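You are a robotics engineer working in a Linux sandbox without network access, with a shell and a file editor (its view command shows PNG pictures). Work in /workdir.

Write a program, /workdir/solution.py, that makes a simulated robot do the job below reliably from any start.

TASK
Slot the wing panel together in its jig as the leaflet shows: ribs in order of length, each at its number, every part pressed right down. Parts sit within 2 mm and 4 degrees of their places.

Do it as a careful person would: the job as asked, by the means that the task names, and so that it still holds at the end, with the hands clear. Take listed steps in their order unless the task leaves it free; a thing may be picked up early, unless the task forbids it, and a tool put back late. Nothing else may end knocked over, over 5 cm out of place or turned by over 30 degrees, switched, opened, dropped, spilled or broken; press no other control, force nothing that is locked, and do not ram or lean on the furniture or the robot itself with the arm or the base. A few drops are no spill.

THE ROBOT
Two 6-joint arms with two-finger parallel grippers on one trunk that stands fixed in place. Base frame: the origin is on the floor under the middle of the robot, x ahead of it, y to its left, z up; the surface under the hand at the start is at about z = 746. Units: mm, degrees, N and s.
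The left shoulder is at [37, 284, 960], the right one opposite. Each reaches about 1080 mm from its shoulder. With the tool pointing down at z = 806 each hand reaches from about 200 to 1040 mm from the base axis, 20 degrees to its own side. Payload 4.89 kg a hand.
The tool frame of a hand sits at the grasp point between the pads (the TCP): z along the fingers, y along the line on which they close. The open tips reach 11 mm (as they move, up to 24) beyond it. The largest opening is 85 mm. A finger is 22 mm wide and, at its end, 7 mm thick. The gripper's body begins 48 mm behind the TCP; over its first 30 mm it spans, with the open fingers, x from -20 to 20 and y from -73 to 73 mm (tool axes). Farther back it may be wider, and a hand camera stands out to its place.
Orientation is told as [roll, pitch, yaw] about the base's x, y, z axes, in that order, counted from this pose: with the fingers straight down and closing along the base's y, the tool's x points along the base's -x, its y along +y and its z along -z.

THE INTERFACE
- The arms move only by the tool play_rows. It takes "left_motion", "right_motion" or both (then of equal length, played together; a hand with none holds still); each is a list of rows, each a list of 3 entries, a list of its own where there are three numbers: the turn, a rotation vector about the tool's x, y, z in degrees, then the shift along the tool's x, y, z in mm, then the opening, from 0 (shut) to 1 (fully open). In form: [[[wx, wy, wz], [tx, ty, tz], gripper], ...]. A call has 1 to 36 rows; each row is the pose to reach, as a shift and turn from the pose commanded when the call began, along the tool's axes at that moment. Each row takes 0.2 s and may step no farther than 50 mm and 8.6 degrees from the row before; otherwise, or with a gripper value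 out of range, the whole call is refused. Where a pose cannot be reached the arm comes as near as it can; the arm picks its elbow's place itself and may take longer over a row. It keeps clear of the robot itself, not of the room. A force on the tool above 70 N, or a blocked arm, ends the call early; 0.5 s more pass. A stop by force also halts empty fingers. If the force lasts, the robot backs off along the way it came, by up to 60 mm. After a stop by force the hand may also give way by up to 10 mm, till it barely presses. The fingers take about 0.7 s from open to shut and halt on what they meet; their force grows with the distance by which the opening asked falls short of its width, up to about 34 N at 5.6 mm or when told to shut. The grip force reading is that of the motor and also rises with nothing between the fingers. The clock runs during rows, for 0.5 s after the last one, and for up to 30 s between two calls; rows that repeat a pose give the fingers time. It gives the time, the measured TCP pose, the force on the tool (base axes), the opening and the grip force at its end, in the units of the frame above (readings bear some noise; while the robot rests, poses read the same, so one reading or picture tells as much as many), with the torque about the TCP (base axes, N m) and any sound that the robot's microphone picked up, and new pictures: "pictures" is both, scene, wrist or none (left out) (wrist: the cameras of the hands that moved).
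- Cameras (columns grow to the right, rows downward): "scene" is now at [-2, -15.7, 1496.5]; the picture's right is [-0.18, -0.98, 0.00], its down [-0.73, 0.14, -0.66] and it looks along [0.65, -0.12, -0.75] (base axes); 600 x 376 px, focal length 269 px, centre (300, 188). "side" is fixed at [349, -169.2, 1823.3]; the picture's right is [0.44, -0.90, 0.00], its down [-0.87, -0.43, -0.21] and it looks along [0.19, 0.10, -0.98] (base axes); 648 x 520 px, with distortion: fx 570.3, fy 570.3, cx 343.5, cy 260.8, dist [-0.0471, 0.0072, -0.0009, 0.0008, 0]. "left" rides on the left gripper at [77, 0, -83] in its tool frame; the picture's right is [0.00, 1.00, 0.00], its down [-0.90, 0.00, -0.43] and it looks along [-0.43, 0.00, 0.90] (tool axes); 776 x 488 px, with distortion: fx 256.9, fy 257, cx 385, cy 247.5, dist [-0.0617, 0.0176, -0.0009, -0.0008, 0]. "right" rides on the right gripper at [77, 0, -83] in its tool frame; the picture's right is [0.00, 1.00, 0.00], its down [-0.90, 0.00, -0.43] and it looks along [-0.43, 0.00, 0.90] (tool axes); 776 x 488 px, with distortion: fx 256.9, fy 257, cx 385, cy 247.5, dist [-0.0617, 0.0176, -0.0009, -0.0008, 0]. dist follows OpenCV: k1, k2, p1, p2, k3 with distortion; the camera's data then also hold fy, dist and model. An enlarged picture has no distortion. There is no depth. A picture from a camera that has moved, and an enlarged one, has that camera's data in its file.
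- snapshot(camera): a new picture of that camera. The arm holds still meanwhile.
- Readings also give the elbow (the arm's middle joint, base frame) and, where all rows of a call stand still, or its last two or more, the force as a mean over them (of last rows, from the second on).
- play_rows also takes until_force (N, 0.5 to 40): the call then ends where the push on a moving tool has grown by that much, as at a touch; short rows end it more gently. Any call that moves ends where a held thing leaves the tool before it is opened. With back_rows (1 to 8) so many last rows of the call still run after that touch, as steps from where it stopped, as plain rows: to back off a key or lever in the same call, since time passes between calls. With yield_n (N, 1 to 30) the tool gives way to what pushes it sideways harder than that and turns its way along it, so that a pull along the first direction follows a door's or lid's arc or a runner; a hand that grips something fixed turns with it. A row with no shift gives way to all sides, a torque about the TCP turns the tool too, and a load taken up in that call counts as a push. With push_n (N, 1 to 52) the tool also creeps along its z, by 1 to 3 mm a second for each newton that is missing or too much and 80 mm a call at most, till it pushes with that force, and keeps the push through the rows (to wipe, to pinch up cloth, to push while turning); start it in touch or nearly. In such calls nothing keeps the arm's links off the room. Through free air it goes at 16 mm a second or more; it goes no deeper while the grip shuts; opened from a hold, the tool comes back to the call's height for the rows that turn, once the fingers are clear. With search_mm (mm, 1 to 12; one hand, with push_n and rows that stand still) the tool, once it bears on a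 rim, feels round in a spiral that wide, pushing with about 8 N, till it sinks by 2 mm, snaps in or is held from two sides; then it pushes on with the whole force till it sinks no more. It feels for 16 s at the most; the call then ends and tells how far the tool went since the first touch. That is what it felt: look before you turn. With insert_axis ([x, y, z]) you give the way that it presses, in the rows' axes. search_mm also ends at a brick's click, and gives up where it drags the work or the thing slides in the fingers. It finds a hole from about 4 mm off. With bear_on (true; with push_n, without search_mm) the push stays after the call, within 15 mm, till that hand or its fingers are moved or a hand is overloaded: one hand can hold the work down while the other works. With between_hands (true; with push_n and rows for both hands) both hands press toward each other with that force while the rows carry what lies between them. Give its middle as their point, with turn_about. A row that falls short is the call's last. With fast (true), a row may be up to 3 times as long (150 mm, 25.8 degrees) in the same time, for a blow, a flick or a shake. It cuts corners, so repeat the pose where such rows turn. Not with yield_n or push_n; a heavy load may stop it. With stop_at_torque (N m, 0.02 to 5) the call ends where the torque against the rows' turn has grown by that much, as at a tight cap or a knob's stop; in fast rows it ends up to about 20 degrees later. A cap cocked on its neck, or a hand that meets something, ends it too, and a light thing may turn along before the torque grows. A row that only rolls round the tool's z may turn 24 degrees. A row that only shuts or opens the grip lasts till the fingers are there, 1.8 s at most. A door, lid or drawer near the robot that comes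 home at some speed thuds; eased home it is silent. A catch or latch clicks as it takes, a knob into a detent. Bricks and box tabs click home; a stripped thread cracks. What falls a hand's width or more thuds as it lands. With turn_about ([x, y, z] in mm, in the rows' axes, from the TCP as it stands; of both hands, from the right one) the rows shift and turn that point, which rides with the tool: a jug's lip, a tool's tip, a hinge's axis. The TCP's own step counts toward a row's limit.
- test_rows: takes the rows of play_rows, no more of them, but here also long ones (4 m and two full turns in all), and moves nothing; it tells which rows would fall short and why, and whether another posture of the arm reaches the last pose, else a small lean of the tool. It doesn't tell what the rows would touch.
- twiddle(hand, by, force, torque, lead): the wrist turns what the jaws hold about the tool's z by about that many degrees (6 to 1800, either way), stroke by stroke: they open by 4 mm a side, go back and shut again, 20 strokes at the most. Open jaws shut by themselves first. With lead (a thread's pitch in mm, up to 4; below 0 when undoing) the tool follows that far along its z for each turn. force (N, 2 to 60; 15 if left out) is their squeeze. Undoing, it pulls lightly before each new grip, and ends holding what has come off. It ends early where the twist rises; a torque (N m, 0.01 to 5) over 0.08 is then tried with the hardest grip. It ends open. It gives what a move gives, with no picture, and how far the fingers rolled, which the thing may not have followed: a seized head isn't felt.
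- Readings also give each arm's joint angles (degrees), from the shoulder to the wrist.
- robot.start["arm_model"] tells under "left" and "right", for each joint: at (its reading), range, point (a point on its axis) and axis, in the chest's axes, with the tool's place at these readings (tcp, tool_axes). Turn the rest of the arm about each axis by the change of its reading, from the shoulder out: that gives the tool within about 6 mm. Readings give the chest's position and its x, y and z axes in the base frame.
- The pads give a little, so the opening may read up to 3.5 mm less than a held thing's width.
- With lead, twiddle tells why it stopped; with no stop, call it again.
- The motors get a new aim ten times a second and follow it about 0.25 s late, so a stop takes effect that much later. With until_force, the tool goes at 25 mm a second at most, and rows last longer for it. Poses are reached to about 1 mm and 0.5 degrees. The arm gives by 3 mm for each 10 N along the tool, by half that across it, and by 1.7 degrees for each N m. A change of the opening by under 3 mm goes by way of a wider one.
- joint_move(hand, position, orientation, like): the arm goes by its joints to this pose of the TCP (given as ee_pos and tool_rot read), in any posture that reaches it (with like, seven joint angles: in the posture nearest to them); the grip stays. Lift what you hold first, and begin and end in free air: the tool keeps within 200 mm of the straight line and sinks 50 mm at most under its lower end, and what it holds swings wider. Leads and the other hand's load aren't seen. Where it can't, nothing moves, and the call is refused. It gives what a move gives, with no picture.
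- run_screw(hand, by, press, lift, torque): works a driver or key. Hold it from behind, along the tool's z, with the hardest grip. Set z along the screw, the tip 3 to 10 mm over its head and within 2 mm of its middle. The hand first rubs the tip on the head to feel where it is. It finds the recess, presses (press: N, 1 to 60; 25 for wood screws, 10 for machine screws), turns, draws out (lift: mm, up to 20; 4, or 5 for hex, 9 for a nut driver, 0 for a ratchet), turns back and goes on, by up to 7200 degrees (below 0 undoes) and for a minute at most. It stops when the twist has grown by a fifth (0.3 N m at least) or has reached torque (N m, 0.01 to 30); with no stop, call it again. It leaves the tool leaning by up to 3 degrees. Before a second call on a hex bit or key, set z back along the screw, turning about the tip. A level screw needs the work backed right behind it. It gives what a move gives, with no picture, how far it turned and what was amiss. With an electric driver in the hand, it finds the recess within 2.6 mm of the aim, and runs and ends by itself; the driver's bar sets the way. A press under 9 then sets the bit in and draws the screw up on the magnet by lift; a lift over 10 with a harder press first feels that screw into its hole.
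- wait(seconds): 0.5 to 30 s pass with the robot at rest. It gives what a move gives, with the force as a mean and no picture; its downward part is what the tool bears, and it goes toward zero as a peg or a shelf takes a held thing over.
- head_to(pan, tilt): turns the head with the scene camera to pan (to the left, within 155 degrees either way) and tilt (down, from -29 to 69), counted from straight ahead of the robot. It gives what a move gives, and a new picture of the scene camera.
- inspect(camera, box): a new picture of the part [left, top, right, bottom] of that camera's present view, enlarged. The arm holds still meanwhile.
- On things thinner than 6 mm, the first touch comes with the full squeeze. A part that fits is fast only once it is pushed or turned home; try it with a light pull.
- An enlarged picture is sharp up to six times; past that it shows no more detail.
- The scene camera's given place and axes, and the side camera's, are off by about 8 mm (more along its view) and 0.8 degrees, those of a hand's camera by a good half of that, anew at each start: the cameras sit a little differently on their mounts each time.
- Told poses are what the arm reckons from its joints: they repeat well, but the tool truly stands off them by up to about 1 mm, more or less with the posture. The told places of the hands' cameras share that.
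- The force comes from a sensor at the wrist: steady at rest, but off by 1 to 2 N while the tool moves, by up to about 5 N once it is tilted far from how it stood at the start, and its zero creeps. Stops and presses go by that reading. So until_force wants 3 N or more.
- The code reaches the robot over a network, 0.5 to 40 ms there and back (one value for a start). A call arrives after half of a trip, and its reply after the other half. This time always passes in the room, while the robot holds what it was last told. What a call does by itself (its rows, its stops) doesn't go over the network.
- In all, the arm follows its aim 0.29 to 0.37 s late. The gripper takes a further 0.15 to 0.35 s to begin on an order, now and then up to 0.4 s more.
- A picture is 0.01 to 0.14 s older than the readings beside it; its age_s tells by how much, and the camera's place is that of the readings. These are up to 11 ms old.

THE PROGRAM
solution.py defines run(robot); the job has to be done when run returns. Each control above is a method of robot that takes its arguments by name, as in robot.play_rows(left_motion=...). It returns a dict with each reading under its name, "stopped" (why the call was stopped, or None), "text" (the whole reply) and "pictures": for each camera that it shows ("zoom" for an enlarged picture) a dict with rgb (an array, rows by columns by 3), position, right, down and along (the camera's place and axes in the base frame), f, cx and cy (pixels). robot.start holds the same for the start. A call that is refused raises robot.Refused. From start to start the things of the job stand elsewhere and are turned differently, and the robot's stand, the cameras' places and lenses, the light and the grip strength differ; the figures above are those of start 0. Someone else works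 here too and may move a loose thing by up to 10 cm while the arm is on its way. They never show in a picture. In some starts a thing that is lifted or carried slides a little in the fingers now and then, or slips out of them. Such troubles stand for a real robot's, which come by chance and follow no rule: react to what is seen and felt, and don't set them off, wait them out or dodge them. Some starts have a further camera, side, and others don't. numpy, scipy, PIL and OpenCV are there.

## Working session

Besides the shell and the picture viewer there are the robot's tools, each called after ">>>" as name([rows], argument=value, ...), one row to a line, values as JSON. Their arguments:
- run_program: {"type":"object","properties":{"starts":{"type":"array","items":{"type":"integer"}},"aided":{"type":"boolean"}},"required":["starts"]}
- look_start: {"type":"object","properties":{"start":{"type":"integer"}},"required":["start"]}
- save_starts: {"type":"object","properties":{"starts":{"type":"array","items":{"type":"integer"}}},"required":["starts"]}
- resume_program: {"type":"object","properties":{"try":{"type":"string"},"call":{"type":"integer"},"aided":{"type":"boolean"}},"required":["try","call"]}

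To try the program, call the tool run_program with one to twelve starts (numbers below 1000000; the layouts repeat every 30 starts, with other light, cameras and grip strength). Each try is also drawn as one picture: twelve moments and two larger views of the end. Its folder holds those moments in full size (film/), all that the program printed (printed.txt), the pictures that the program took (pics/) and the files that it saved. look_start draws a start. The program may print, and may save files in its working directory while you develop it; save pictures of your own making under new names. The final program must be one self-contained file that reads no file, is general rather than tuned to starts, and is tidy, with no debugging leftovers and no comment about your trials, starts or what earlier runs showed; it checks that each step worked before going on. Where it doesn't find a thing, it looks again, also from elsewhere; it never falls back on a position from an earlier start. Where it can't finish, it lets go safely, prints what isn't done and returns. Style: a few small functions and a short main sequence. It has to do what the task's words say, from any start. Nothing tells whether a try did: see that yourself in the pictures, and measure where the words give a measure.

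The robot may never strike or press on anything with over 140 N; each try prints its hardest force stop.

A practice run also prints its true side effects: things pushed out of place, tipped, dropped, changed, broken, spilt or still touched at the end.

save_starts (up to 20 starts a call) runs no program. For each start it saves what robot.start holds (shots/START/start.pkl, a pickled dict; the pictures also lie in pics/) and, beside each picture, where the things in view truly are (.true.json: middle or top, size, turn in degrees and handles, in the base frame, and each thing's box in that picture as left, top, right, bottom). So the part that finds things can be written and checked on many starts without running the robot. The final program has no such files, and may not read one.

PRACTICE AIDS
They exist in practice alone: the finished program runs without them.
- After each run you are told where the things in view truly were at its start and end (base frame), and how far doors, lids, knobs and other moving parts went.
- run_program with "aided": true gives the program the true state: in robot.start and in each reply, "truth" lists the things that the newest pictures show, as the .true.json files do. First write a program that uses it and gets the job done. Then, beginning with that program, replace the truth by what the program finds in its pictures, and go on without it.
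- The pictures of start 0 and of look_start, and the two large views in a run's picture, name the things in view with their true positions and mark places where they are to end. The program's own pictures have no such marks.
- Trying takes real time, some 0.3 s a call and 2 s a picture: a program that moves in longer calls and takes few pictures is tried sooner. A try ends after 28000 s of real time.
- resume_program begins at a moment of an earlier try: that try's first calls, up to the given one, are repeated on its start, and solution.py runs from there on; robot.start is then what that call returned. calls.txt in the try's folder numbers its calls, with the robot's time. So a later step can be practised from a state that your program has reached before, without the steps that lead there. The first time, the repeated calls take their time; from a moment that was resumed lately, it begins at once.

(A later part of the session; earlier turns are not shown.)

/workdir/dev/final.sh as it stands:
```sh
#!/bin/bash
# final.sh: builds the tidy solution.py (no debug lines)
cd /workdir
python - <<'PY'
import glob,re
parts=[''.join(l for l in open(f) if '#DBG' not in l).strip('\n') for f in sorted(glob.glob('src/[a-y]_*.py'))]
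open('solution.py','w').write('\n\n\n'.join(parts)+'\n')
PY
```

```bash
cd /workdir && cat src/f_*.py src/g_*.py src/h_main.py
```

```text
# ---------------------------------------------------------------- finding the parts

CORNER = np.array([-260, -520, TABLE - 3])  # of the grid of cells over the bench
CELL = np.array([1.25, 1.25, 2.5])
CELLS = np.array([544, 912, 28])
RANDOM = np.random.default_rng(0)


def likeness(picture, colour):
    """How much each pixel (log colour, white at 0) is of this colour, from 0 to 1."""
    red, green, blue = np.moveaxis(picture, 2, 0)
    if colour == "wood":
        yellow = green - blue - abs(red - green) / 2 + np.clip(green + .6, 0, .3) / 6
        return np.clip(np.minimum(yellow - .09, .8 - yellow) / .1, 0, 1)
    gloom = np.maximum(-green - 1.25, 0) / 4
    tint = np.maximum(red - blue + .13 - gloom, 2 * (green - red) + np.maximum(green - blue, 0)) - gloom
    return np.clip(np.minimum((-green - .4) / .3, (.33 - tint) / .1), 0, 1)


def white_of(view):
    """The log colour of white in this view, judged by the brown table in front of the jig."""
    front = plane(np.arange(-200, -45, 5), np.arange(-480, 620, 5), TABLE)
    colours = view.colours(front)[abs(front[..., 1] - view.eye[1]) < 170]
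    return np.nanmedian(colours, 0) + (.47, .66, .8)


def open_bench(x, y):
    """Where parts can lie: on the table, and not as far back as the leaflet or the wiring station beside it."""
    return (x < np.select([y < -230, y < 430], [410, 265], 185)) & (x > -255) & (y > -503) & (y < 615)


def footprint(points, margin):
    """A mask, over the bench's cells, of the outline of these points."""
    mask = np.zeros(CELLS[:2], np.uint8)
    cv2.fillConvexPoly(mask, cv2.convexHull(((points - CORNER) / CELL)[:, 1::-1].round().astype(np.int32)), 1)
    return cv2.dilate(mask, np.ones((2 * margin + 1,) * 2)) > 0


def hull(views, colour, known):
    """How well the views agree that each cell over the bench has this colour, beyond what known parts explain."""
    xs, ys, zs = (start + step * np.arange(count) for start, step, count in zip(CORNER, CELL, CELLS))
    total, count = np.zeros((2, len(zs), len(xs), len(ys)), np.float32)
    for view in views:
        like = likeness(cv2.GaussianBlur(view.colours(plane(xs, ys, 0)), (3, 3), .6) - white_of(view), colour)
        for part, pose in known:
            rays = carry(pose, part.corners) - view.eye
            explained = footprint(view.eye - rays * view.eye[2] / rays[:, 2:], 1)
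            like[explained] = np.minimum(like[explained], .55)
        beside = np.where(over_board(xs[:, None], ys), np.nan, like)
        row, col, _ = (view.eye - CORNER) / CELL
        for k, scale in list(enumerate(1 - zs / view.eye[2]))[1:]:
            shrink = np.array([[scale, 0, col * (1 - scale)], [0, scale, row * (1 - scale)]])
            layer = cv2.warpAffine(beside if scale > 1 else like, shrink, like.shape[::-1], borderValue=np.nan)
            total[k] += np.nan_to_num(layer)
            count[k] += np.isfinite(layer)
    cells = np.moveaxis(total / (count + .3) * open_bench(xs[:, None], ys), 0, 2) ** 2
    for part, pose in known:
        erase(cells, part, pose)
    return cells


def erase(cells, part, pose):
    """Takes the cells of a found part, and those under it, out of the hull."""
    corners = carry(pose, part.corners)
    cells[footprint(corners, 2), :int((corners[:, 2].max() - CORNER[2]) / CELL[2]) + 2] = 0


def poses_of(states):
    """Poses for rows of x, y, z, roll, pitch and yaw."""
    poses = np.tile(np.eye(4), (len(states), 1, 1))
    poses[:, :3, :3] = Rotation.from_euler("xyz", states[:, 3:], degrees=True).as_matrix()
    poses[:, :3, 3] = states[:, :3]
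    return poses


def filling(part, cells, poses):
    """How well the part fills the hull, to both its ends and no further, in each of these poses."""
    def read(points):
        index = ((poses[:, :3, :3] @ points.T + poses[:, :3, 3:] - CORNER[:, None]) / CELL[:, None] + .5).astype(int)
        return cells[tuple(np.clip(index, 0, CELLS[:, None] - 1).transpose(1, 0, 2))]

    inside, outside = read(part.inside), read(part.outside)
    sideways = 1.15 - (poses[:, 2, :3] @ part.outward.T) ** 2
    ends = (inside[:, -2:] - outside[:, -2:]).mean(1)
    return inside[:, :-2].mean(1) - np.average(outside[:, :-2], 1, sideways) + .4 * ends


def seeds(part, cells, fallen):
    """Random states that lay the part along a streak of the hull, standing or fallen any way."""
    count = 60000 if fallen else 20000
    plan = cells.max(2)
    dx, dy = np.gradient(plan)
    heading = np.arctan2(*(cv2.GaussianBlur(a, (0, 0), 6) for a in (2 * dx * dy, dx * dx - dy * dy))) * 90 / np.pi
    rows, cols = RANDOM.choice(np.argwhere(plan >= min(.4, plan.max())), count).T
    states = np.zeros((count, 6))
    states[:, 5] = heading[rows, cols] + RANDOM.choice([-90, 90], count) + RANDOM.normal(0, 1 + 3 * fallen, count)
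    if fallen:
        states[:, 3] = RANDOM.choice([0, 90, 180, -90], count)
        states[:, 3] += RANDOM.uniform(-45, 45, count) * RANDOM.integers(0, 2, count)
        states[:, 4] = RANDOM.normal(0, 1000 / part.length, count) * RANDOM.integers(0, 2, count)
    inside = RANDOM.choice(part.inside, count)
    layers = (cells[rows, cols] + RANDOM.random((count, CELLS[2])) * .1).argmax(1)
    states[:, :3] = CORNER + CELL * np.c_[rows, cols, layers]
    states[:, :3] -= (poses_of(states)[:, :3, :3] @ inside[..., None])[..., 0]
    if not fallen:
        states[:, 2] = RANDOM.choice([0, TABLE], count)
    return states


def guesses(part, cells, fallen):
    """The few different poses in which the part fills the hull best."""
    states = seeds(part, cells, fallen)
    lever = 115 / part.length
    scale = np.array([3, .5, fallen * .7, fallen * 4, fallen * lever, lever])
    for spread, keep in ((4, 600), (3, 300), (2, 200), (1.5, 120), (1, 80), (.6, 60)):
        order = np.argsort(-filling(part, cells, poses_of(states)))
        kinds = np.floor((states[order] + (0, 0, 6, 45, 0, 45)) / (14, 7, 12, 90, 999, 90))
        states = states[order[np.sort(np.unique(kinds, axis=0, return_index=True)[1])[:keep * (1 + 2 * fallen)]]]
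        steps = RANDOM.normal(0, spread, (len(states), 24, 6)) * scale * RANDOM.integers(0, 2, (len(states), 24, 6))
        steps[:, 0] = 0
        steps[..., :3] = steps[..., :3] @ Rotation.from_euler("z", -states[:, 5:], degrees=True).as_matrix()
        states = (states[:, None] + steps).reshape(-1, 6)
    poses = poses_of(states)
    found, scores = [], filling(part, cells, poses)
    while len(found) < 9 and scores.max() > .3:
        found.append(poses[scores.argmax()])
        apart = abs(states - states[scores.argmax()])
        apart[:, 3:] = abs((apart[:, 3:] + 180) % 360 - 180)
        scores[(norm(apart[:, :2], axis=1) < 12) & (apart[:, 2:] < (6, 30, 6, 30)).all(1)] = 0
    return found


def candidates(part, cells, views, others, fallen):
    """Guesses for the part, each fitted to the views' edges, with its merit.

    Those near its last place count more, and those where it was sought in vain count less.
    """
    lever = 200 / part.length
    plays, trust = [(5, 2, 0, 0, 0, lever)], .25 * (part.long and part.last is None)
    if fallen:
        plays, trust = [(5, 6, 6, 15, 1.5 * lever, 1.5 * lever), (2, 2, 2, 8, lever, lever)], -.1
    if part.last is not None:
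        cells = cells * np.where(footprint(carry(part.last, part.corners), 100), np.float32(1), .6)[..., None]
    for guess in guesses(part, cells, fallen):
        pose = guess
        for play in plays:
            pose, sides, ends = fit_part(part, pose, views, play, others, fine=.4)
        fill = filling(part, cells, np.array([guess, pose])).max()
        x, y, z = carry(pose, part.corners).T
        unlikely = part.slotted and abs(roll_of(pose)) > 125 or (over_board(x, y) & (z < -8)).any()
        doubts = sum(near(pose, decoy, 40, 360) for decoy in part.decoys)
        yield fill + sides + ends / 2 + trust - .4 * unlikely - .1 * doubts, part, pose


def lookout(hands, post):
    """Sends the nearer hand to this pose high over the bench and returns it."""
    hand = min(hands, key=lambda hand: hand.distance(post))
    hand.make_room(post)
    hand.travel(post, post, gap=85, roughly=True)
    return hand


def glance(hands, part, pose, others):
    """The part's pose, near this one, in an enlarged picture from a safe height; None if it is not there."""
    x, y, _ = pose[:3, 3]
    view = lookout(hands, tool(np.clip(x, -40, 110), np.clip(y, -450, 450), 320)).zoom(carry(pose, part.points))
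    lever = 250 / part.length
    found, sides, ends = fit_any_way(part, pose, [view], (6, 5, 4, 15, lever, lever), others, fallen=True)
    note(part.name + ' glance', [view], found, pose, sides, ends)  #DBG
    return found if sides > .6 and ends > .5 else None


def find_parts(hands, parts, views):
    """Gives each part without a pose the best one that the views show: first those that plainly stand upright."""
    for shortest, needed in ((200, 1.8), (0, 1.8), (0, 1.65), (0, 1.15)):
        doubtful = needed < 1.5
        lost = [part for part in parts if part.pose is None and part.length > shortest]
        hulls = {colour: hull(views, colour, around(None, parts)) for colour in {part.colour for part in lost}}
        found = [candidate for part in lost for fallen in {False, doubtful}
                 for candidate in candidates(part, hulls[part.colour], views, around(part, parts), fallen)]
        for merit, part, pose in sorted(found, key=lambda candidate: -candidate[0]):
            cells = hulls[part.colour]
            if part.pose is None and merit > needed and filling(part, cells, pose[None])[0] > .15:
                part.pose = glance(hands, part, pose, around(part, parts)) if doubtful else pose
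                if part.pose is not None:
                    part.last = part.pose if doubtful else part.last
                    part.merit = merit  #DBG
                    erase(cells, part, part.pose)


def follow(part, views, others):
    """Checks a known part against new views: it may be where it was, a little off, or gone."""
    lever = 200 / part.length
    pose, sides, ends = fit_part(part, part.pose, views, (4, 2, 2, 8, lever, lever), others, fine=.4)
    note(part.name + ' check', [], pose, part.pose, sides, ends)  #DBG
    shown, moved = sides + ends / 2 > .6, abs(carry(pose - part.pose, part.corners)).max() > 4
    return None if not shown else pose if moved else part.pose


# ---------------------------------------------------------------- picking a part up

STRETCH = 870.0  # how far an arm reaches with ease
LEAN = 62.0  # a part that leans more than this counts as lying


def twist(pose):
    """How far a hand in this pose is turned from straight ahead."""
    return abs(yaw_of(pose @ DOWN))


class Grip:
    """A way to take a part that lies as in this pose from above; pose is the hand's in the part's frame."""

    def __init__(self, part, lying, spot, aside=0.0, depth=99.0):
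        roll = roll_of(lying)
        standing, edges = abs(roll) < LEAN, part.points[abs(part.points[:, 0] - spot) < 12]
        section = carry(rolled(roll), np.concatenate([edges * (1, 1, k / 10) for k in range(1, 11)]))
        self.seats = standing and spot in part.spots
        top, lowest = section[:, 2].max(), (part.grip[1] if self.seats else .7) * np.cos(np.radians(roll))
        tips = max(top - depth, lowest) if standing else section[:, 2].min() - 1.5
        across = section[section[:, 2] > tips - 1, 1]
        self.width, self.depth = np.ptp(across), top - tips
        self.slack = max(1.5, self.depth - 6) if standing else 3.5
        turn = 180 * (abs(yaw_of(lying)) > (100 if part.long else 130))
        self.pose = rolled(-roll) @ flat(spot, across.min() + self.width / 2 + aside, tips + TIP, turn) @ DOWN

    def clashes(self, pose, points):
        """Whether the fingers or knuckles would meet any of these points, with the part at this pose."""
        x, y, z = carry(inv(pose @ self.pose), points).T
        beside, over = abs(y) - self.width / 2, TIP - z
        return ((abs(x) < 13) & (beside < 12) & (over > 0) | (abs(x) < 21) & (beside < 45) & (over > 36)).any()


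def grips(part, others):
    """The ways to take the part where it is, best first: for each spot the deepest that clears the others."""
    points = obstacles(others)
    spots = sorted(np.arange(part.ends[0] + 6, part.ends[1] - 2, 13), key=lambda x: abs(x - part.grip[0] - 65))
    spots += [part.ends[1] + 4, part.ends[0] - 4]
    if abs(roll_of(part.pose)) < LEAN:
        spots = [*part.spots, *spots]
    for spot in spots:
        tried = (Grip(part, part.pose, spot, aside, depth) for depth in (99, 10, 6) for aside in (0, 2.5, -2.5))
        yield from islice((grip for grip in tried if not grip.clashes(part.pose, points)), 1)


def confirm(part, pose, sides, ends):
    """The fitted pose of a part, provided that the pictures bore it out."""
    if sides < .6 or ends < .55:
        part.decoys.append(part.pose)
        part.lose(part.pose)
        raise Trouble(f"the {part.name} is no longer where it was")
    return pose


def approach(hand, part, others):
    """Goes over the part for a closer look; one that has moved before may lie any way and is seen from both sides."""
    hand.make_room(part.pose)
    above = part.pose @ Grip(part, part.pose, part.grip[0]).pose @ frame((10, 0, -160) if part.long else (-30, 0, -75))
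    views, lever = [], 300 / part.length
    for side in [0] if part.last is None else [-55, 55]:
        hand.travel(*[above @ frame((0, side, 0))] * 2, gap=85, roughly=True)
        views.append(hand.zoom(carry(part.pose, part.points)))
    if part.last is None:
        found = fit_part(part, part.pose, views, (6, 6, 0, 0, 0, 2), others)
    else:
        found = fit_any_way(part, part.pose, views, (6, 6, 6, 15, lever, lever), others, fallen=True)
        found = fit_part(part, found[0], views, (2, 2, 2, 10, lever, lever), others)
        print('   ways', fit_any_way.all)  #DBG
    note(part.name + ' look', views, found[0], part.pose, *found[1:])  #DBG
    part.pose = confirm(part, *found)


def tell_foot(hand, spar):
    """Tells the lying top spar's foot from its sloping top by the narrow bevel along the foot."""
    end = spar.ends[int(abs(yaw_of(spar.pose)) > 90)]
    hand.travel(*[spar.pose @ Grip(spar, spar.pose, end).pose @ frame((-77, 0, -75))] * 2, roughly=True)
    up = np.arange(-4, 25, .1)
    face = carry(spar.pose @ rolled(90), plane(end * np.linspace(.87, .97, 40), up, 0))
    view = hand.zoom(face.reshape(-1, 3))
    step = norm(gaussian_filter1d(view.colours(face).mean(0), 1.5, axis=0, order=1), axis=1)
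    bevel = np.nan_to_num(np.minimum(step[:-10], step[10:]) - step[5:-5])
    note(spar.name + ' foot', [view], spar.pose, spar.pose, up[5 + bevel.argmax()], 100 * bevel.max())  #DBG
    if up[5 + bevel.argmax()] > 6:
        spar.pose = spar.pose @ flat(z=8) @ frame(turn=(180, 0, 2.3)) @ flat(z=-8)


def reach_down(hand, part, grip, others):
    """Lowers the open fingers beside the part; if something is in their way, goes back up."""
< truncated lines 289-294 >
...' look', [view], pose, part.pose, sides, 1)  #DBG
    confirm(part, pose, sides, 1)
    hand.move(goal, stride=5, until_force=8 if grip.seats else 4)
    x, y, z = hand.pose[:3, 3]
    short = min((inv(hand.pose) @ goal)[2, 3], z - TIP - (0 if over_board(x, y) else TABLE))
    note(part.name + ' reach', [], hand.pose, goal, grip.slack, grip.width, grip.pose[0, 3])  #DBG
    if short > grip.slack:
        hand.move(over, stride=15)
    return short <= grip.slack


def close_on(hand, part, pose, grip):
    """Shuts the fingers on the part, which rights itself between them if it only leans."""
    hand.grip(0)
    hold = inv(hand.pose) @ pose
    lean = roll_of(DOWN @ hold)
    if abs(lean) < LEAN + 10 and abs(hand.opening - part.width) < 2:
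        hold = hold @ rolled(-lean)
        hold[1, 3] = 0
    elif abs(lean) < 8 or not 2.5 < hand.opening < grip.width + 3:
        hand.release()
        part.lose(pose)
        raise Trouble(f"the {part.name} was not between the fingers")
    hand.part, hand.hold = part, hold


def free_run(start, way, points, room):
    """How far, up to 65 mm, the shut fingers can go this way from this pose with so much room on each side."""
    offsets = points - start[:3, 3]
    ahead, beside = offsets @ way, offsets @ np.cross(way, (0, 0, 1))
    return ahead[(ahead > 0) & (abs(beside) < room) & (offsets[:, 2] > -TIP - 1)].min(initial=81) - 16


def shove(hand, part, others):
    """Pushes a part by its far end with the shut fingers, out towards the free bench in front."""
    far, points = int(part.pose[0, 0] > 0), obstacles(others)
    way = unit(part.pose[:3, 0] * (1, 1, 0)) * (1 - 2 * far)
    end = carry(part.pose, part.points[abs(part.points[:, 0] - part.ends[far]) < 2.5])
    behind = tool(*(end.mean(0) - 14 * way)[:2], end[:, 2].min() + TIP + 1, yaw_of(part.pose) + 180 * (1 - far), -8)
    start = max((behind @ frame((0, aside, 0)) for aside in (0, 2, -2, 4, -4, 6, -6)),
                key=lambda start: sum(free_run(start, way, points, room) for room in (8, 10, 12, 14)))
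    part.lose(part.pose)
    hand.move(flat(z=70) @ start, flat(z=12) @ start, gap=0)
    hand.move(start, stride=4, until_force=4)
    hand.move(flat(z=1) @ hand.pose)
    note(part.name + ' drag', [], hand.pose, start, free_run(hand.pose, way, points, 8), (inv(behind) @ start)[1, 3])  #DBG
    hand.nudge(way * max(1, free_run(hand.pose, way, points, 8)), 16, until_force=6)
    note(part.name + ' drag', [], hand.pose, start)  #DBG
    hand.nudge((0, 0, 30) - 6 * way, 2)


def pick(hand, part, others):
    """Takes the part from above and lifts it."""
    approach(hand, part, others)
    if part.name == "top spar" and LEAN < abs(roll_of(part.pose)) < 180 - LEAN:
        tell_foot(hand, part)
    for grip in islice(grips(part, others), 4):
        if reach_down(hand, part, grip, others):
            close_on(hand, part, part.pose, grip)
            hand.move(flat(z=12) @ hand.pose, hand.clear(hand.load), stride=20)
            return
    shove(hand, part, others)
    raise Trouble(f"there was no room to take the {part.name}")


def handiest(hands, part):
    """The hand for this part: it has to reach, and a lying part's top has to point to the other hand."""
    lying = abs(roll_of(part.pose)) > LEAN
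    left = Grip(part, part.pose, 0).pose[2, 1] < 0 if lying else not part.long
    needed = [part.pose] if lying else [part.pose, part.place]
    return min(hands, key=lambda hand: max(STRETCH, *map(hand.distance, needed)) + (left != (hand.sign > 0)))


def check_passable(giver):
    """Makes sure that the part lies in the fingers with its top to the other hand and room to take it."""
    roll, spot = abs(roll_of(DOWN @ giver.hold)), inv(giver.hold)[0, 3]
    if roll < LEAN or abs(spot - giver.part.grip[0]) < 32 or (roll < 135 and giver.hold[1, 2] * giver.sign > 0):
        raise Trouble(f"the {giver.part.name} has to be taken anew")


def hand_over(giver, others):
    """Passes a part that is held on its side to the other hand, which takes it by its top."""
    part, taker = giver.part, giver.other
    check_passable(giver)
    taker.rest()
    giver.travel(tool(-70, 0, 150), tool(-70, 15 * giver.sign, 150, roll=-45 * giver.sign))
    along = giver.load @ flat(part.grip[0], 0, part.height / 2)
    taker.travel(tool(*along[:3, 3], roll=45 * giver.sign) @ frame((-15, 0, -90)), gap=part.width + 20)
    measure_hold(giver, others, (0 if part.long else 6, 3, 3, 20, 8, 8))
    check_passable(giver)
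    lying = rolled(-45 * giver.sign) @ giver.load
    grip = Grip(part, lying @ rolled(np.round(roll_of(lying) / 90) * 90 - roll_of(lying)), part.grip[0])
    goal = giver.load @ grip.pose
    taker.move(goal @ frame((0, 0, -grip.depth - 8)), gap=grip.width + 16)
    taker.move(goal, stride=5, until_force=4)
    note(part.name + ' handover', [], taker.pose, goal)  #DBG
    close_on(taker, part, giver.load, grip)
    giver.release()
    giver.rest()
    taker.move(tool(*taker.pose[:3, 3]))
    return taker


def take(hands, part, others):
    """Gets the part into a hand, upright if it can, and returns that hand."""
    hand = handiest(hands, part)
    hand.make_room(part.place)
    pick(hand, part, others)
    return hand if hand.ready else hand_over(hand, others)


# ---------------------------------------------------------------- putting a part down

def bring(hand, poses, height):
    """Carries the held part to this height over the handiest of these poses, which it returns."""
    goal = min(poses, key=lambda pose: twist(pose @ inv(hand.hold)))
    hand.make_room(goal)
    LOG[0].arm(hand)  #DBG
    way = [hand.clear(flat(min(0, 50 - pose[0, 3])) @ pose) for pose in (hand.load, goal)]
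    hand.move(*way, hand.clear(goal), flat(z=height) @ goal @ inv(hand.hold))
    return goal


def park(hand, others):
    """Puts the held part on the free bench in front of the jig, as it is held."""
    part, points = hand.part, obstacles(others)
    lying = rolled(roll_of(DOWN @ hand.hold))
    x = max((-100, -140, -180),
            key=lambda x: np.maximum(abs(points[:, 0] - x), abs(points[:, 1]) - 180).min(initial=35))
    z = TABLE - carry(lying, part.corners)[:, 2].min()
    bring(hand, [flat(x, 0, z, yaw) @ lying for yaw in (90, -90)], 12)
    hand.nudge((0, 0, -16), 8, until_force=4)
    part.pose = part.last = flat(*hand.load[:2, 3], z, yaw_of(hand.load)) @ lying
    hand.release()


def station(part, watcher):
    """Where the free hand watches a part go in."""
    (x, y), side = part.place[:2, 3], watcher.sign
    if part.long:
        return tool(x - 140, 55 * side, 185, -8 * side, -26)
    return tool(x + 20, y + 170 * side, 130, -90 * side, -25)


def anchored(view, part, others):
    """Corrects a picture of a rib by the seated spars that it shows."""
    shifts = []
    for spar, pose in others[:0 if part.long else 2]:
        rest = [pair for pair in others if pair[0] is not spar]
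        found, share, _ = fit_part(spar, pose, [view], (0, 2, 0, 0, 0, 0), rest)
        if share > .7:
            shifts.append((found - pose)[:3, 3])
    if shifts:
        view.pose = frame(-np.mean(shifts, 0)) @ view.pose
    return view


def measure_hold(hand, others, play=(8, .8, 6, .5, 5, .4)):
    """Sees with both cameras how the part sits in the fingers."""
    part = hand.part
    views = [hand.other.zoom(carry(hand.load, part.points)), hand.zoom(carry(hand.pose, [[0, 0, 15], [90, 0, 15]]))]
    views = [anchored(view, part, others + [(part, hand.load)]) if hand.ready else view for view in views]
    pose, sides, ends = fit_any_way(part, hand.load, views, play, others)
    note(part.name + ' held', views, pose, hand.load, sides, ends)  #DBG
    if part.long: print('   ways', fit_any_way.all)  #DBG
    if sides < .5 or (play[0] and ends < .5):
        raise Trouble(f"the {part.name} was not recognised in the fingers")
    hand.hold = inv(hand.pose) @ pose


def seat(hand, place, others):
    """Lowers the held part into its slots, feeling for them, and presses it down. Ribs keep off the leading edge."""
    part = hand.part
    for _ in range(4):
        hand.settle(flat(0 if part.long else .35, 0, part.lift) @ place @ inv(hand.hold))
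        for _ in range(2):
            hand.nudge((0, 0, place[2, 3] - hand.load[2, 3] - 2), 8, until_force=4)
            note(part.name + ' down', [], hand.load, place)  #DBG
            if hand.load[2, 3] < place[2, 3] + 1.5:
                break
            hand.play(STILL, push_n=8, search_mm=2)
            note(part.name + ' search', [], hand.load, place)  #DBG
            if hand.load[2, 3] < place[2, 3] + 1.5:
                break
        if hand.load[2, 3] < place[2, 3] + 1.5:
            for _ in range(3 * part.long):
                slide = (inv(hand.load) @ place)[0, 3]
                if abs(slide) > .5:
                    hand.nudge(slide * place[:3, 0], 2)
            hand.play(STILL * 2, push_n=15)
            note(part.name + ' press', [], hand.load, place)  #DBG
            return
        hand.move(flat(z=place[2, 3] + part.lift - hand.load[2, 3]) @ hand.pose, stride=8)
        measure_hold(hand, others)
    raise Trouble(f"the {part.name} does not go into its slots")


def verify(watcher, part, others):
    """Sees from nearby whether the part is right down in its place, and only then counts it as done."""
    view = anchored(watcher.zoom(carry(part.place, part.points)), part, others + [(part, part.place)])
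    pose, sides, ends = fit_part(part, part.place, [view], (3, .5, 6, .5, 2, .4), others)
    note(part.name + ' after', [view], pose, part.place, sides, ends)  #DBG
    part.done = sides > (.7 if part.long else .55) and ends > .45 and part.seated(pose)
    if part.done:
        part.pose = pose


def fit(hand, others):
    """Seats the held part and checks it with the other hand's camera."""
    part, watcher = hand.part, hand.other
    place = None
    for _ in range(3):
        awkward = min(twist(pose @ inv(hand.hold)) for pose in part.places) > 130
        if awkward or not hand.ready or hand.distance(part.place) > STRETCH + 50:
            raise Trouble(f"the {part.name} has to be taken anew")
        if place is not None and near(hand.load, place, 99, 90):
            break
        place = bring(hand, part.places, part.lift)
        watcher.travel(station(part, watcher), gap=85, roughly=True)
        measure_hold(hand, others)
    seat(hand, place, others)
    part.pose = hand.load
    hand.release()
    verify(watcher, part, others)
    if not part.done:
        raise Trouble(f"the {part.name} is not down in its place")


# ---------------------------------------------------------------- the job

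ATTEMPTS = 30
SHIFTS = [(0, 0, 0), (-60, 40, -40), (-20, -40, -30)]  # of the lookouts, to see the bench from elsewhere


def set_up(robot):
    """Finds the jig, turning the head if need be, and returns both hands, calibrated on it."""
    score, jig = spot_board(View(robot.start["pictures"]["scene"]), BENCH)
    for pan in (0, -30, 30):
        if score < .45:
            score, jig = spot_board(View(robot.head_to(pan=pan, tilt=50)["pictures"]["scene"]), BENCH)
    if score < .45:
        raise Trouble("the jig is not to be seen")
    left, right = Hand(robot, "left", jig), Hand(robot, "right", jig)
    left.other, right.other = right, left
    return left, right


def look_around(hands, shift):
    """Pictures of the whole bench."""
    posts = [flat(*shift) @ tool(110 if y % 300 else 20, y, 320) for y in (0, -150, -300, -450, 150, 300, 450)]
    return [lookout(hands, post).enlarge([130, 0, 646, 324]) for post in posts]


def look_closer(hands, part, others):
    """Checks from nearby a part that seems to be in its place."""
    watcher = min(hands, key=lambda hand: hand.distance(station(part, hand)))
    watcher.other.rest()
    watcher.travel(station(part, watcher), gap=85, roughly=True)
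    verify(watcher, part, others)


def to_do(parts):
    """The parts that are neither done nor locked in by a later one."""
    return [part for number, part in enumerate(parts) if not part.done
            and not (part.slotted and any(later.done and later.long != part.long for later in parts[number:]))]


def survey(hands, parts, shifts):
    """Checks the known parts and finds all others, looking from elsewhere too if one is missing."""
    views = []
    for shift in shifts:
        views += look_around(hands, shift)
        for part in parts:
            pose = None if part.pose is None else follow(part, views, around(part, parts))
            if part.done and (pose is not part.pose or not part.slotted):
                look_closer(hands, part, around(part, parts))
            if part in to_do(parts) and pose is not part.pose:
                part.pose, part.last = pose, part.pose
        lost = [p for p in parts if p.pose is None]  #DBG
        find_parts(hands, parts, views)
        report(views, lost, hands)  #DBG
        if all(part.pose is not None for part in parts):
            return


def assemble(hands, parts):
    """Fits the parts in their order, after moving the later ones off the jig."""
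    for part in to_do(parts):
        if part.pose is None:
            raise Trouble(f"the {part.name} is not to be seen")
        if part.seated(part.pose, 2):
            look_closer(hands, part, around(part, parts))
        if part.done:
            continue
        for loose, pose in around(part, to_do(parts)):
            x, y, _ = carry(pose, loose.points).T
            if ((abs(x - 85) < 105) & (abs(y) < 170)).any():
                park(take(hands, loose, around(loose, parts)), around(loose, parts))
        fit(take(hands, part, around(part, parts)), around(part, parts))


def let_go(hands, parts):
    """Puts down whatever is still held."""
    for hand in hands:
        if hand.part:
            park(hand, around(hand.part, parts))


def finish(robot, hands, parts):
    """Takes the empty hands clear and tells what is not done."""
    with suppress(Trouble, robot.Refused):
        let_go(hands, parts)
    for hand in hands:
        with suppress(Trouble, robot.Refused):
            hand.rest()
    missing = [part.name for part in parts if not part.done]
    print("Not in place: " + ", ".join(missing) if missing else "The wing panel is together.")


def run(robot):
    robot = LOG[0] = Logger(robot)  #DBG
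    parts, hands = kit(), ()
    for attempt in range(ATTEMPTS):
        try:
            hands = hands or set_up(robot)
            let_go(hands, parts)
            shifts = np.roll(SHIFTS, -attempt, 0)[:2]
            for hand in reversed(hands):
                if not hand.calibrated:
                    hand.calibrate(shifts[0])
            survey(hands, parts, shifts)
            if not to_do(parts):
                break
            assemble(hands, parts)
        except (Trouble, robot.Refused) as trouble:
            print(f"Looking again: {trouble}")
            if robot.trouble(parts): break  #DBG
    finish(robot, hands, parts)
    dump()  #DBG
```

```bash
cd /workdir && sed -i 's/flat(0 if part.long else .35, 0, part.lift)/flat(0 if part.long else .2, 0, part.lift)/' src/g_work.py && dev/final.sh && python dev/lint.py | tail -20; awk 'length>120' solution.py; grep -n 'DBG\|note(\|LOG\|truth\|open(' solution.py; wc -l solution.py; cp solution.py dev/final2.py; sed -n 1,330p solution.py
```

```text
unused local .0 genexpr
unused local .0 genexpr
unused local .0 genexpr
unused local .0 genexpr
unused local views find_parts
unused local shortest find_parts
unused local edges __init__
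unused local .0 genexpr
unused local .0 genexpr
unused local .0 genexpr
unused local .0 genexpr
unused local .0 genexpr
unused local hands look_around
unused local shift look_around
unused local .0 genexpr
unused local .0 genexpr
unused globals set()
unused attrs set()
[(42, 'fit_part'), (23, 'fit_plan'), (22, 'seat'), (22, 'move'), (21, 'hull'), (21, 'guesses'), (20, 'spot_board'), (20, 'seeds'), (20, 'hand_over'), (20, 'candidates'), (19, 'plan_rays'), (19, 'fit')]
117 functions
1248 solution.py
"""Slots the wing panel together in its jig.

Both hand cameras are calibrated on the plan that is printed on the jig, and all work is then
done in the jig's frame: x along the ribs from their noses, y towards rib 1, z up from the
board. The parts are found by their colours and shapes, and each is looked at before it is
taken, in the fingers and once it is down. After any trouble the bench is looked over anew.
Units are mm, degrees and N; poses are 4 x 4 matrices.
"""
from contextlib import suppress
from itertools import islice

import cv2
import numpy as np
from numpy.linalg import inv, norm
from scipy.ndimage import gaussian_filter1d
from scipy.optimize import least_squares
from scipy.spatial.transform import Rotation


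class Trouble(Exception):
    """A step did not work."""


# ---------------------------------------------------------------- frames

def frame(shift=(0, 0, 0), turn=(0, 0, 0)):
    """The pose with this shift and this rotation vector."""
    pose = np.eye(4)
    pose[:3, :3] = Rotation.from_rotvec(turn, degrees=True).as_matrix()
    pose[:3, 3] = shift
    return pose


def flat(x=0, y=0, z=0, yaw=0):
    return frame((x, y, z), (0, 0, yaw))


def turn_of(pose):
    return Rotation.from_matrix(pose[:3, :3]).as_rotvec(degrees=True)


def yaw_of(pose):
    return np.degrees(np.arctan2(pose[1, 0], pose[0, 0]))


def roll_of(pose):
    return np.degrees(np.arctan2(pose[2, 1], pose[2, 2]))


def rolled(angle):
    return frame(turn=(angle, 0, 0))


def carry(pose, points):
    return np.asarray(points, float) @ pose[:3, :3].T + pose[:3, 3]


def near(pose, other, mm, degrees):
    return norm((pose - other)[:3, 3]) < mm and norm(turn_of(inv(pose) @ other)) < degrees


def raised(pose, z):
    """The pose, lifted to at least this height."""
    return flat(z=max(0, z - pose[2, 3])) @ pose


def unit(vectors):
    return vectors / (norm(vectors, axis=-1, keepdims=True) + 1e-12)


DOWN = frame(turn=(0, 180, 0))


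def tool(x, y, z, yaw=0, pitch=0, roll=0):
    """A hand's pose, with the angles counted from fingers straight down."""
    return flat(x, y, z, yaw) @ frame(turn=(0, pitch, 0)) @ rolled(roll) @ DOWN


# ---------------------------------------------------------------- the kit

STATIONS = 152.0 - 38 * np.arange(9)  # y of ribs 1 to 9
SWEEP = np.degrees(np.arctan2(9, 38))  # of the trailing edge
BENCH = 750.0  # rough height of the board over the floor
TABLE = -12.0  # the table under the board
TIP = 24.0  # shut fingertips beyond the TCP


class Solid:
    """A prism: an outline in the x-z plane with a depth along y, then mapped by axes."""

    def __init__(self, outline, depth, axes=np.eye(3)):
        self.outline, self.axes = np.array(outline, float), np.array(axes, float)
        self.low = np.insert(self.outline.min(0), 1, -depth / 2)
        self.high = np.insert(self.outline.max(0), 1, depth / 2)
        mask = np.zeros((np.ceil(np.ptp(self.outline, axis=0)[::-1] * 4) + 3).astype(int), np.uint8)
        cv2.fillPoly(mask, [np.round((self.outline - self.low[::2]) * 4 + 1).astype(np.int32)], 1)
        self.mask = cv2.erode(mask, np.ones((3, 3)))

    def hides(self, pose, points, eye):
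        """Which points this solid, standing at pose, hides from the eye."""
        start, end = (carry(inv(pose), p) @ inv(self.axes).T for p in (points, eye))
        ray = end - start + 1e-9
        bounds = (np.array([self.low + .05, self.high - .05])[:, None] - start) / ray
        enter, leave = np.maximum(bounds.min(0).max(1), 0), np.minimum(bounds.max(0).min(1), 1)
        hit = enter < leave
        share = np.linspace(enter[hit], leave[hit], 15)[..., None]
        cells = (((start[hit] + share * ray[hit]) - self.low) * 4 + 1.5).astype(int)
        hit[hit] = self.mask[cells[..., 2], cells[..., 0]].any(0)
        return hit


class Part(Solid):
    """A piece of the kit: x along it, y across, z up.

    grip is where the fingertips go (x, z), lift the height from which it is lowered into its
    place, and yaws and rolls are the turns after which it looks much the same.
    """

    def __init__(self, name, place, outline, depth, axes=np.eye(3), bevel=0.0, grip=(19, .7), lift=14,
                 yaws=(0,), rolls=(0,), symmetric=False):
        super().__init__(outline, depth, axes)
        self.name, self.place, self.grip, self.lift, self.symmetric = name, place, grip, lift, symmetric
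        self.places = [place, place @ flat(yaw=180)][:1 + symmetric]
        self.pose, self.last, self.done, self.decoys = None, None, False, []
        corners, half = np.insert(self.outline, 1, 0, axis=1), np.array([0, depth / 2, 0])
        self.corners = np.r_[corners - half, corners + half] @ self.axes.T
        self.length, self.width, self.height = np.ptp(self.corners, axis=0)
        self.long, self.slotted = self.length > 200, self.width < 5
        middle = flat(z=self.height / 2)
        self.likenesses = [middle @ flat(yaw=yaw) @ rolled(roll) @ inv(middle) for yaw in yaws for roll in rolls]
        self.spots = grip[0] + np.array([0, -38, 38, -76, 76] if self.long else [0])
        self.ends = (np.array([self.low, self.high]) * abs(self.axes[0]).round()).sum(1)
        self.colour = "black" if name == "top spar" else "wood"
        self.points, self.tangents, self.normals = self.edges(corners, half, bevel)
        self.inside, self.outside, self.outward = self.probes()

    def edges(self, corners, half, bevel):
        """Points along the part's edges, their directions, and the normals of the two faces that meet there."""
        outward = unit(np.cross([0, 1, 0], np.roll(corners, -1, 0) - corners))
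        corners[:, 2] = np.maximum(corners[:, 2], bevel)
        edges = [(c + s * half, run, n, (0, s, 0)) for s in (-1, 1)
                 for c, run, n in zip(corners, np.roll(corners, -1, 0) - corners, outward) if norm(run) > 3]
        edges += [(c - half, 2 * half, n, m) for c, n, m in zip(corners, outward, np.roll(outward, 1, 0))
                  if n @ m < .89]
        rows = []
        for start, run, one, other in edges:
            count = int(max(2, norm(run) / (6 if norm(run) > 20 else 2)))
            rows += [(start + run * (k + .5) / count, run, one, other) for k in range(count)]
        points, runs, *normals = np.array(rows).transpose(1, 0, 2)
        return points @ self.axes.T, unit(runs @ self.axes.T), unit(np.array(normals) @ inv(self.axes))

    def probes(self):
        """Points just inside and just outside the part, and the ways out. The last two are at its ends."""
        lengthwise = np.flatnonzero(abs(self.tangents[:, 0]) > .8)
        chosen = lengthwise[np.linspace(0, len(lengthwise) - 1, 37).astype(int)]
        one, other = self.normals[:, chosen]
        inside = self.points[chosen] - (one + other) * 1.3
        core = inside[inside[:, 2] > 3] * (1, .5, .55)
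        ends, out = np.array([[x, 0, 5] for x in self.ends]), np.array([[-3, 0, 0], [3, 0, 0]])
        outside = np.r_[inside + 5 * one, inside + 5 * other, ends + out]
        return np.r_[inside, core, ends - out], outside, np.r_[one, other]

    def lose(self, last):
        """Notes that it has to be looked for anew, and where it last was."""
        self.pose, self.last = None, last

    def seated(self, pose, margin=0.0):
        """Whether this pose is right down in its place."""
        turned = self.symmetric and pose[:3, 0] @ self.place[:3, 0] < 0
        errors = carry(pose @ flat(yaw=180 * turned) - self.place, self.corners)
        return max(norm(errors[:, :2].mean(0)), abs(errors[:, :2]).max() - 2.3, errors[:, 2].max()) < 1.8 + margin


def notched_spar(name, height, x):
    notch = [(3.2, height), (2.2, height - 1), (2.2, height / 2)]
    notch += [(-a, b) for a, b in notch[::-1]]
    top = [(y + a, b) for y in STATIONS for a, b in notch]
    outline = [(-165, 0), (165, 0), (165, height), *top, (-165, height)]
    return Part(name, flat(x, 0, 0, 90), outline, 4, grip=(0, 2), rolls=(0, 180), symmetric=True)


def edge_strip(name, place, length, top, rolls, skew=0.0):
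    side = top[0][0]
    section = [(-side, 1), (1 - side, 0), (side - 1, 0), (side, 1), *top]
    return Part(name, place, section, length, [[skew, 1, 0], [1, 0, 0], [0, 0, 1]], yaws=(0, 180), rolls=rolls)


def rib(number):
    length, height = 180 - 9 * number, 31 - number
    nose, tail = -45.4, length - 45.4
    under = [(x + a, b) for x, depth in ((-22, 9.2), (24, 6.7))
             for a, b in ((-2.2, 0), (-2.2, depth), (2.2, depth), (2.2, 0))]
    outline = [(nose, 0), *under, (tail, 0), (tail, 8.5), (.74 * length - 62, .82 * height),
               (8, .98 * height), (2.2, .985 * height), (2.2, 11), (-2.2, 11), (-2.2, .993 * height),
               (-9.5, height), (-23.5, .96 * height), (-36, .8 * height), (nose, .46 * height)]
    return Part(f"rib {number}", flat(46, STATIONS[number - 1]), outline, 4, bevel=1, grip=(1, 8), lift=23)


def kit():
    """The parts in the leaflet's order."""
    return [notched_spar("main spar", 18, 24), notched_spar("rear spar", 13, 70),
            edge_strip("leading edge", flat(-5, 0, 0, 90), 330,
                       [(5, 5.2), (3, 9), (-1, 11.5), (-5, 12)], (0, 90, 180, -90)),
            edge_strip("trailing edge", flat(144.2, 0, 0, 90 - SWEEP), 339.1,
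                       [(7.8, 8.4), (-7.8, 4)], (0, 180), skew=-9 / 38),
            *(rib(number) for number in range(1, 10)),
            Part("top spar", flat(46, 0, 11, 90), [(-165, 0), (165, 0), (165, 20.3), (-165, 11.8)], 4,
                 bevel=.9, grip=(19, 3), lift=24, yaws=(0, 180))]


def around(part, parts):
    """The other parts that have been found, with their poses."""
    return [(other, other.pose) for other in parts if other is not part and other.pose is not None]


def plane(xs, ys, z):
    return np.stack(np.broadcast_arrays(xs[:, None], ys[None, :], z), -1)


def obstacles(others):
    """Points on the jig's board and fences and on these parts."""
    slabs = [(-39, 215, -185, 185, -2.5), (-20, 205, 166, 176, 8), (-20, 122, -176, -166, 8)]
    jig = [plane(np.arange(x0, x1 + 1, 5), np.arange(y0, y1 + 1, 5), z).reshape(-1, 3) for x0, x1, y0, y1, z in slabs]
    return np.concatenate(jig + [carry(pose, other.points) for other, pose in others])


def over_board(x, y):
    return (abs(x - 88) < 127) & (abs(y) < 185)


def printed_plan():
    """Points between the plan's double lines: x, y, the direction across, the lines' distance."""
    rows = [(x, y, 0, 1, 4) for k, y in enumerate(STATIONS) for x in np.arange(8, 165 - 9 * k, 6)
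            if min(abs(x - 24), abs(x - 70)) > 7]
    rows += [(x, y - along, 1, 0, gap) for x, gap in ((-5, 10), (24, 4), (70, 4))
             for y in STATIONS[1:7] for along in (9, 15, 22, 29)]
    across = unit(np.array([38, -9]))
    rows += [(144.2 + y * 9 / 38, y, *across, 15.6) for y in np.arange(-112, 113, 7)]
    return np.array(rows)


PLAN = printed_plan()


# ---------------------------------------------------------------- pictures and the jig

class View:
    """A picture with its camera's pose."""

    def __init__(self, picture):
        self.told = np.eye(4)
        axes = np.transpose([picture["right"], picture["down"], picture["along"]])
        self.told[:3, :3] = Rotation.from_matrix(axes).as_matrix()
        self.told[:3, 3] = picture["position"]
        self.pose = self.told
        self.focal = np.array([picture["f"], picture.get("fy", picture["f"])])
        self.centre = np.array([picture["cx"], picture["cy"]]) - .5
        self.dist = picture.get("dist", np.zeros(5))
        self.image = np.log(picture["rgb"].astype(np.float32) + 12)
        self.blinds = []

    @property
    def eye(self):
        return self.pose[:3, 3]

    @property
    def size(self):
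        return np.array(self.image.shape[1::-1])

    def pixels(self, points):
        local = carry(inv(self.pose), points)
        depth = np.maximum(local[..., 2], 1e-3)
        x, y = local[..., 0] / depth, local[..., 1] / depth
        k1, k2, p1, p2 = self.dist[:4]
        r2 = np.minimum(x * x + y * y, 5)
        radial = 1 + k1 * r2 + k2 * r2 * r2
        bent = np.stack([x * radial + 2 * p1 * x * y + p2 * (r2 + 2 * x * x),
                         y * radial + 2 * p2 * x * y + p1 * (r2 + 2 * y * y)], -1)
        return np.clip(bent * self.focal + self.centre, -9e3, 9e3)

    def read(self, pixels):
        """Log colours at these pixels; NaN outside the picture."""
        grid = pixels.astype(np.float32).reshape(len(pixels), -1, 2)
        values = cv2.remap(self.image, grid, None, cv2.INTER_LINEAR, borderValue=(np.nan,) * 3)
        return values.reshape(*pixels.shape[:-1], 3)

    def colours(self, points):
        return self.read(self.pixels(points))


def peak(values, index):
    """The offset of a sampled peak from its index."""
    before, at, after = values[index - 1:index + 2]
    return (after - before) / (2 * (2 * at - before - after) + 1e-9)


def spot_board(view, z):
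    """The score and rough pose of the white board with its two fences, near the height z."""
    cell, centre = 5.0, np.array([88, 0, 0])
    xs, ys = np.arange(150, 1250, cell), np.arange(-900, 900, cell)
    blue = view.colours(plane(xs, ys, z))[..., 2]
    blue = np.nan_to_num(blue, nan=np.nanmedian(blue))
    span = np.arange(-48, 49) * cell
    best = (0, None)
    for yaw in np.arange(-40, 41, 2):
        x, y, _ = np.moveaxis(carry(flat(yaw=-yaw), plane(span, span, 0)) + centre, -1, 0)
        board = over_board(x, y)
        fence = (abs(abs(y) - 171) < 6) & (x > -20) & (x < np.where(y > 0, 205, 122))
        rim = (abs(x - 88) < 152) & (abs(y) < 207)
        wanted = np.where(board & ~fence, 1 / (board & ~fence).sum(), 0)
        wanted -= np.where(rim & (wanted == 0), 1 / (rim & (wanted == 0)).sum(), 0)
        score = cv2.matchTemplate(blue, wanted.astype(np.float32), cv2.TM_CCORR)
        row, col = np.unravel_index(score.argmax(), score.shape)
        if score[row, col] > best[0]:
            best = score[row, col], flat(xs[row + 48], ys[col + 48], z, yaw) @ flat(*-centre)
    return best


def plan_rays(view, reach):
    """Finds the printed double lines near where they should be: their numbers and rays."""
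    across = np.arange(-reach - 11, reach + 11.1, .25)
    shifts = np.arange(-reach, reach + .1, .25)
    middle, normal = np.insert(PLAN[:, :2], 2, 0, 1), np.insert(PLAN[:, 2:4], 2, 0, 1)
    grid = (middle[:, None, None] + normal[:, None, None] * across[:, None, None]
            + np.cross(normal, [0, 0, 1])[:, None, None] * np.arange(-2, 3)[:, None])
    grey = view.colours(grid).mean((2, 3))
    lines = np.maximum(gaussian_filter1d(grey, 2.4, order=2) * 16, 0)
    paper = gaussian_filter1d(grey, 4)
    numbers, found = [], []
    for i, gap in enumerate(PLAN[:, 4]):
```

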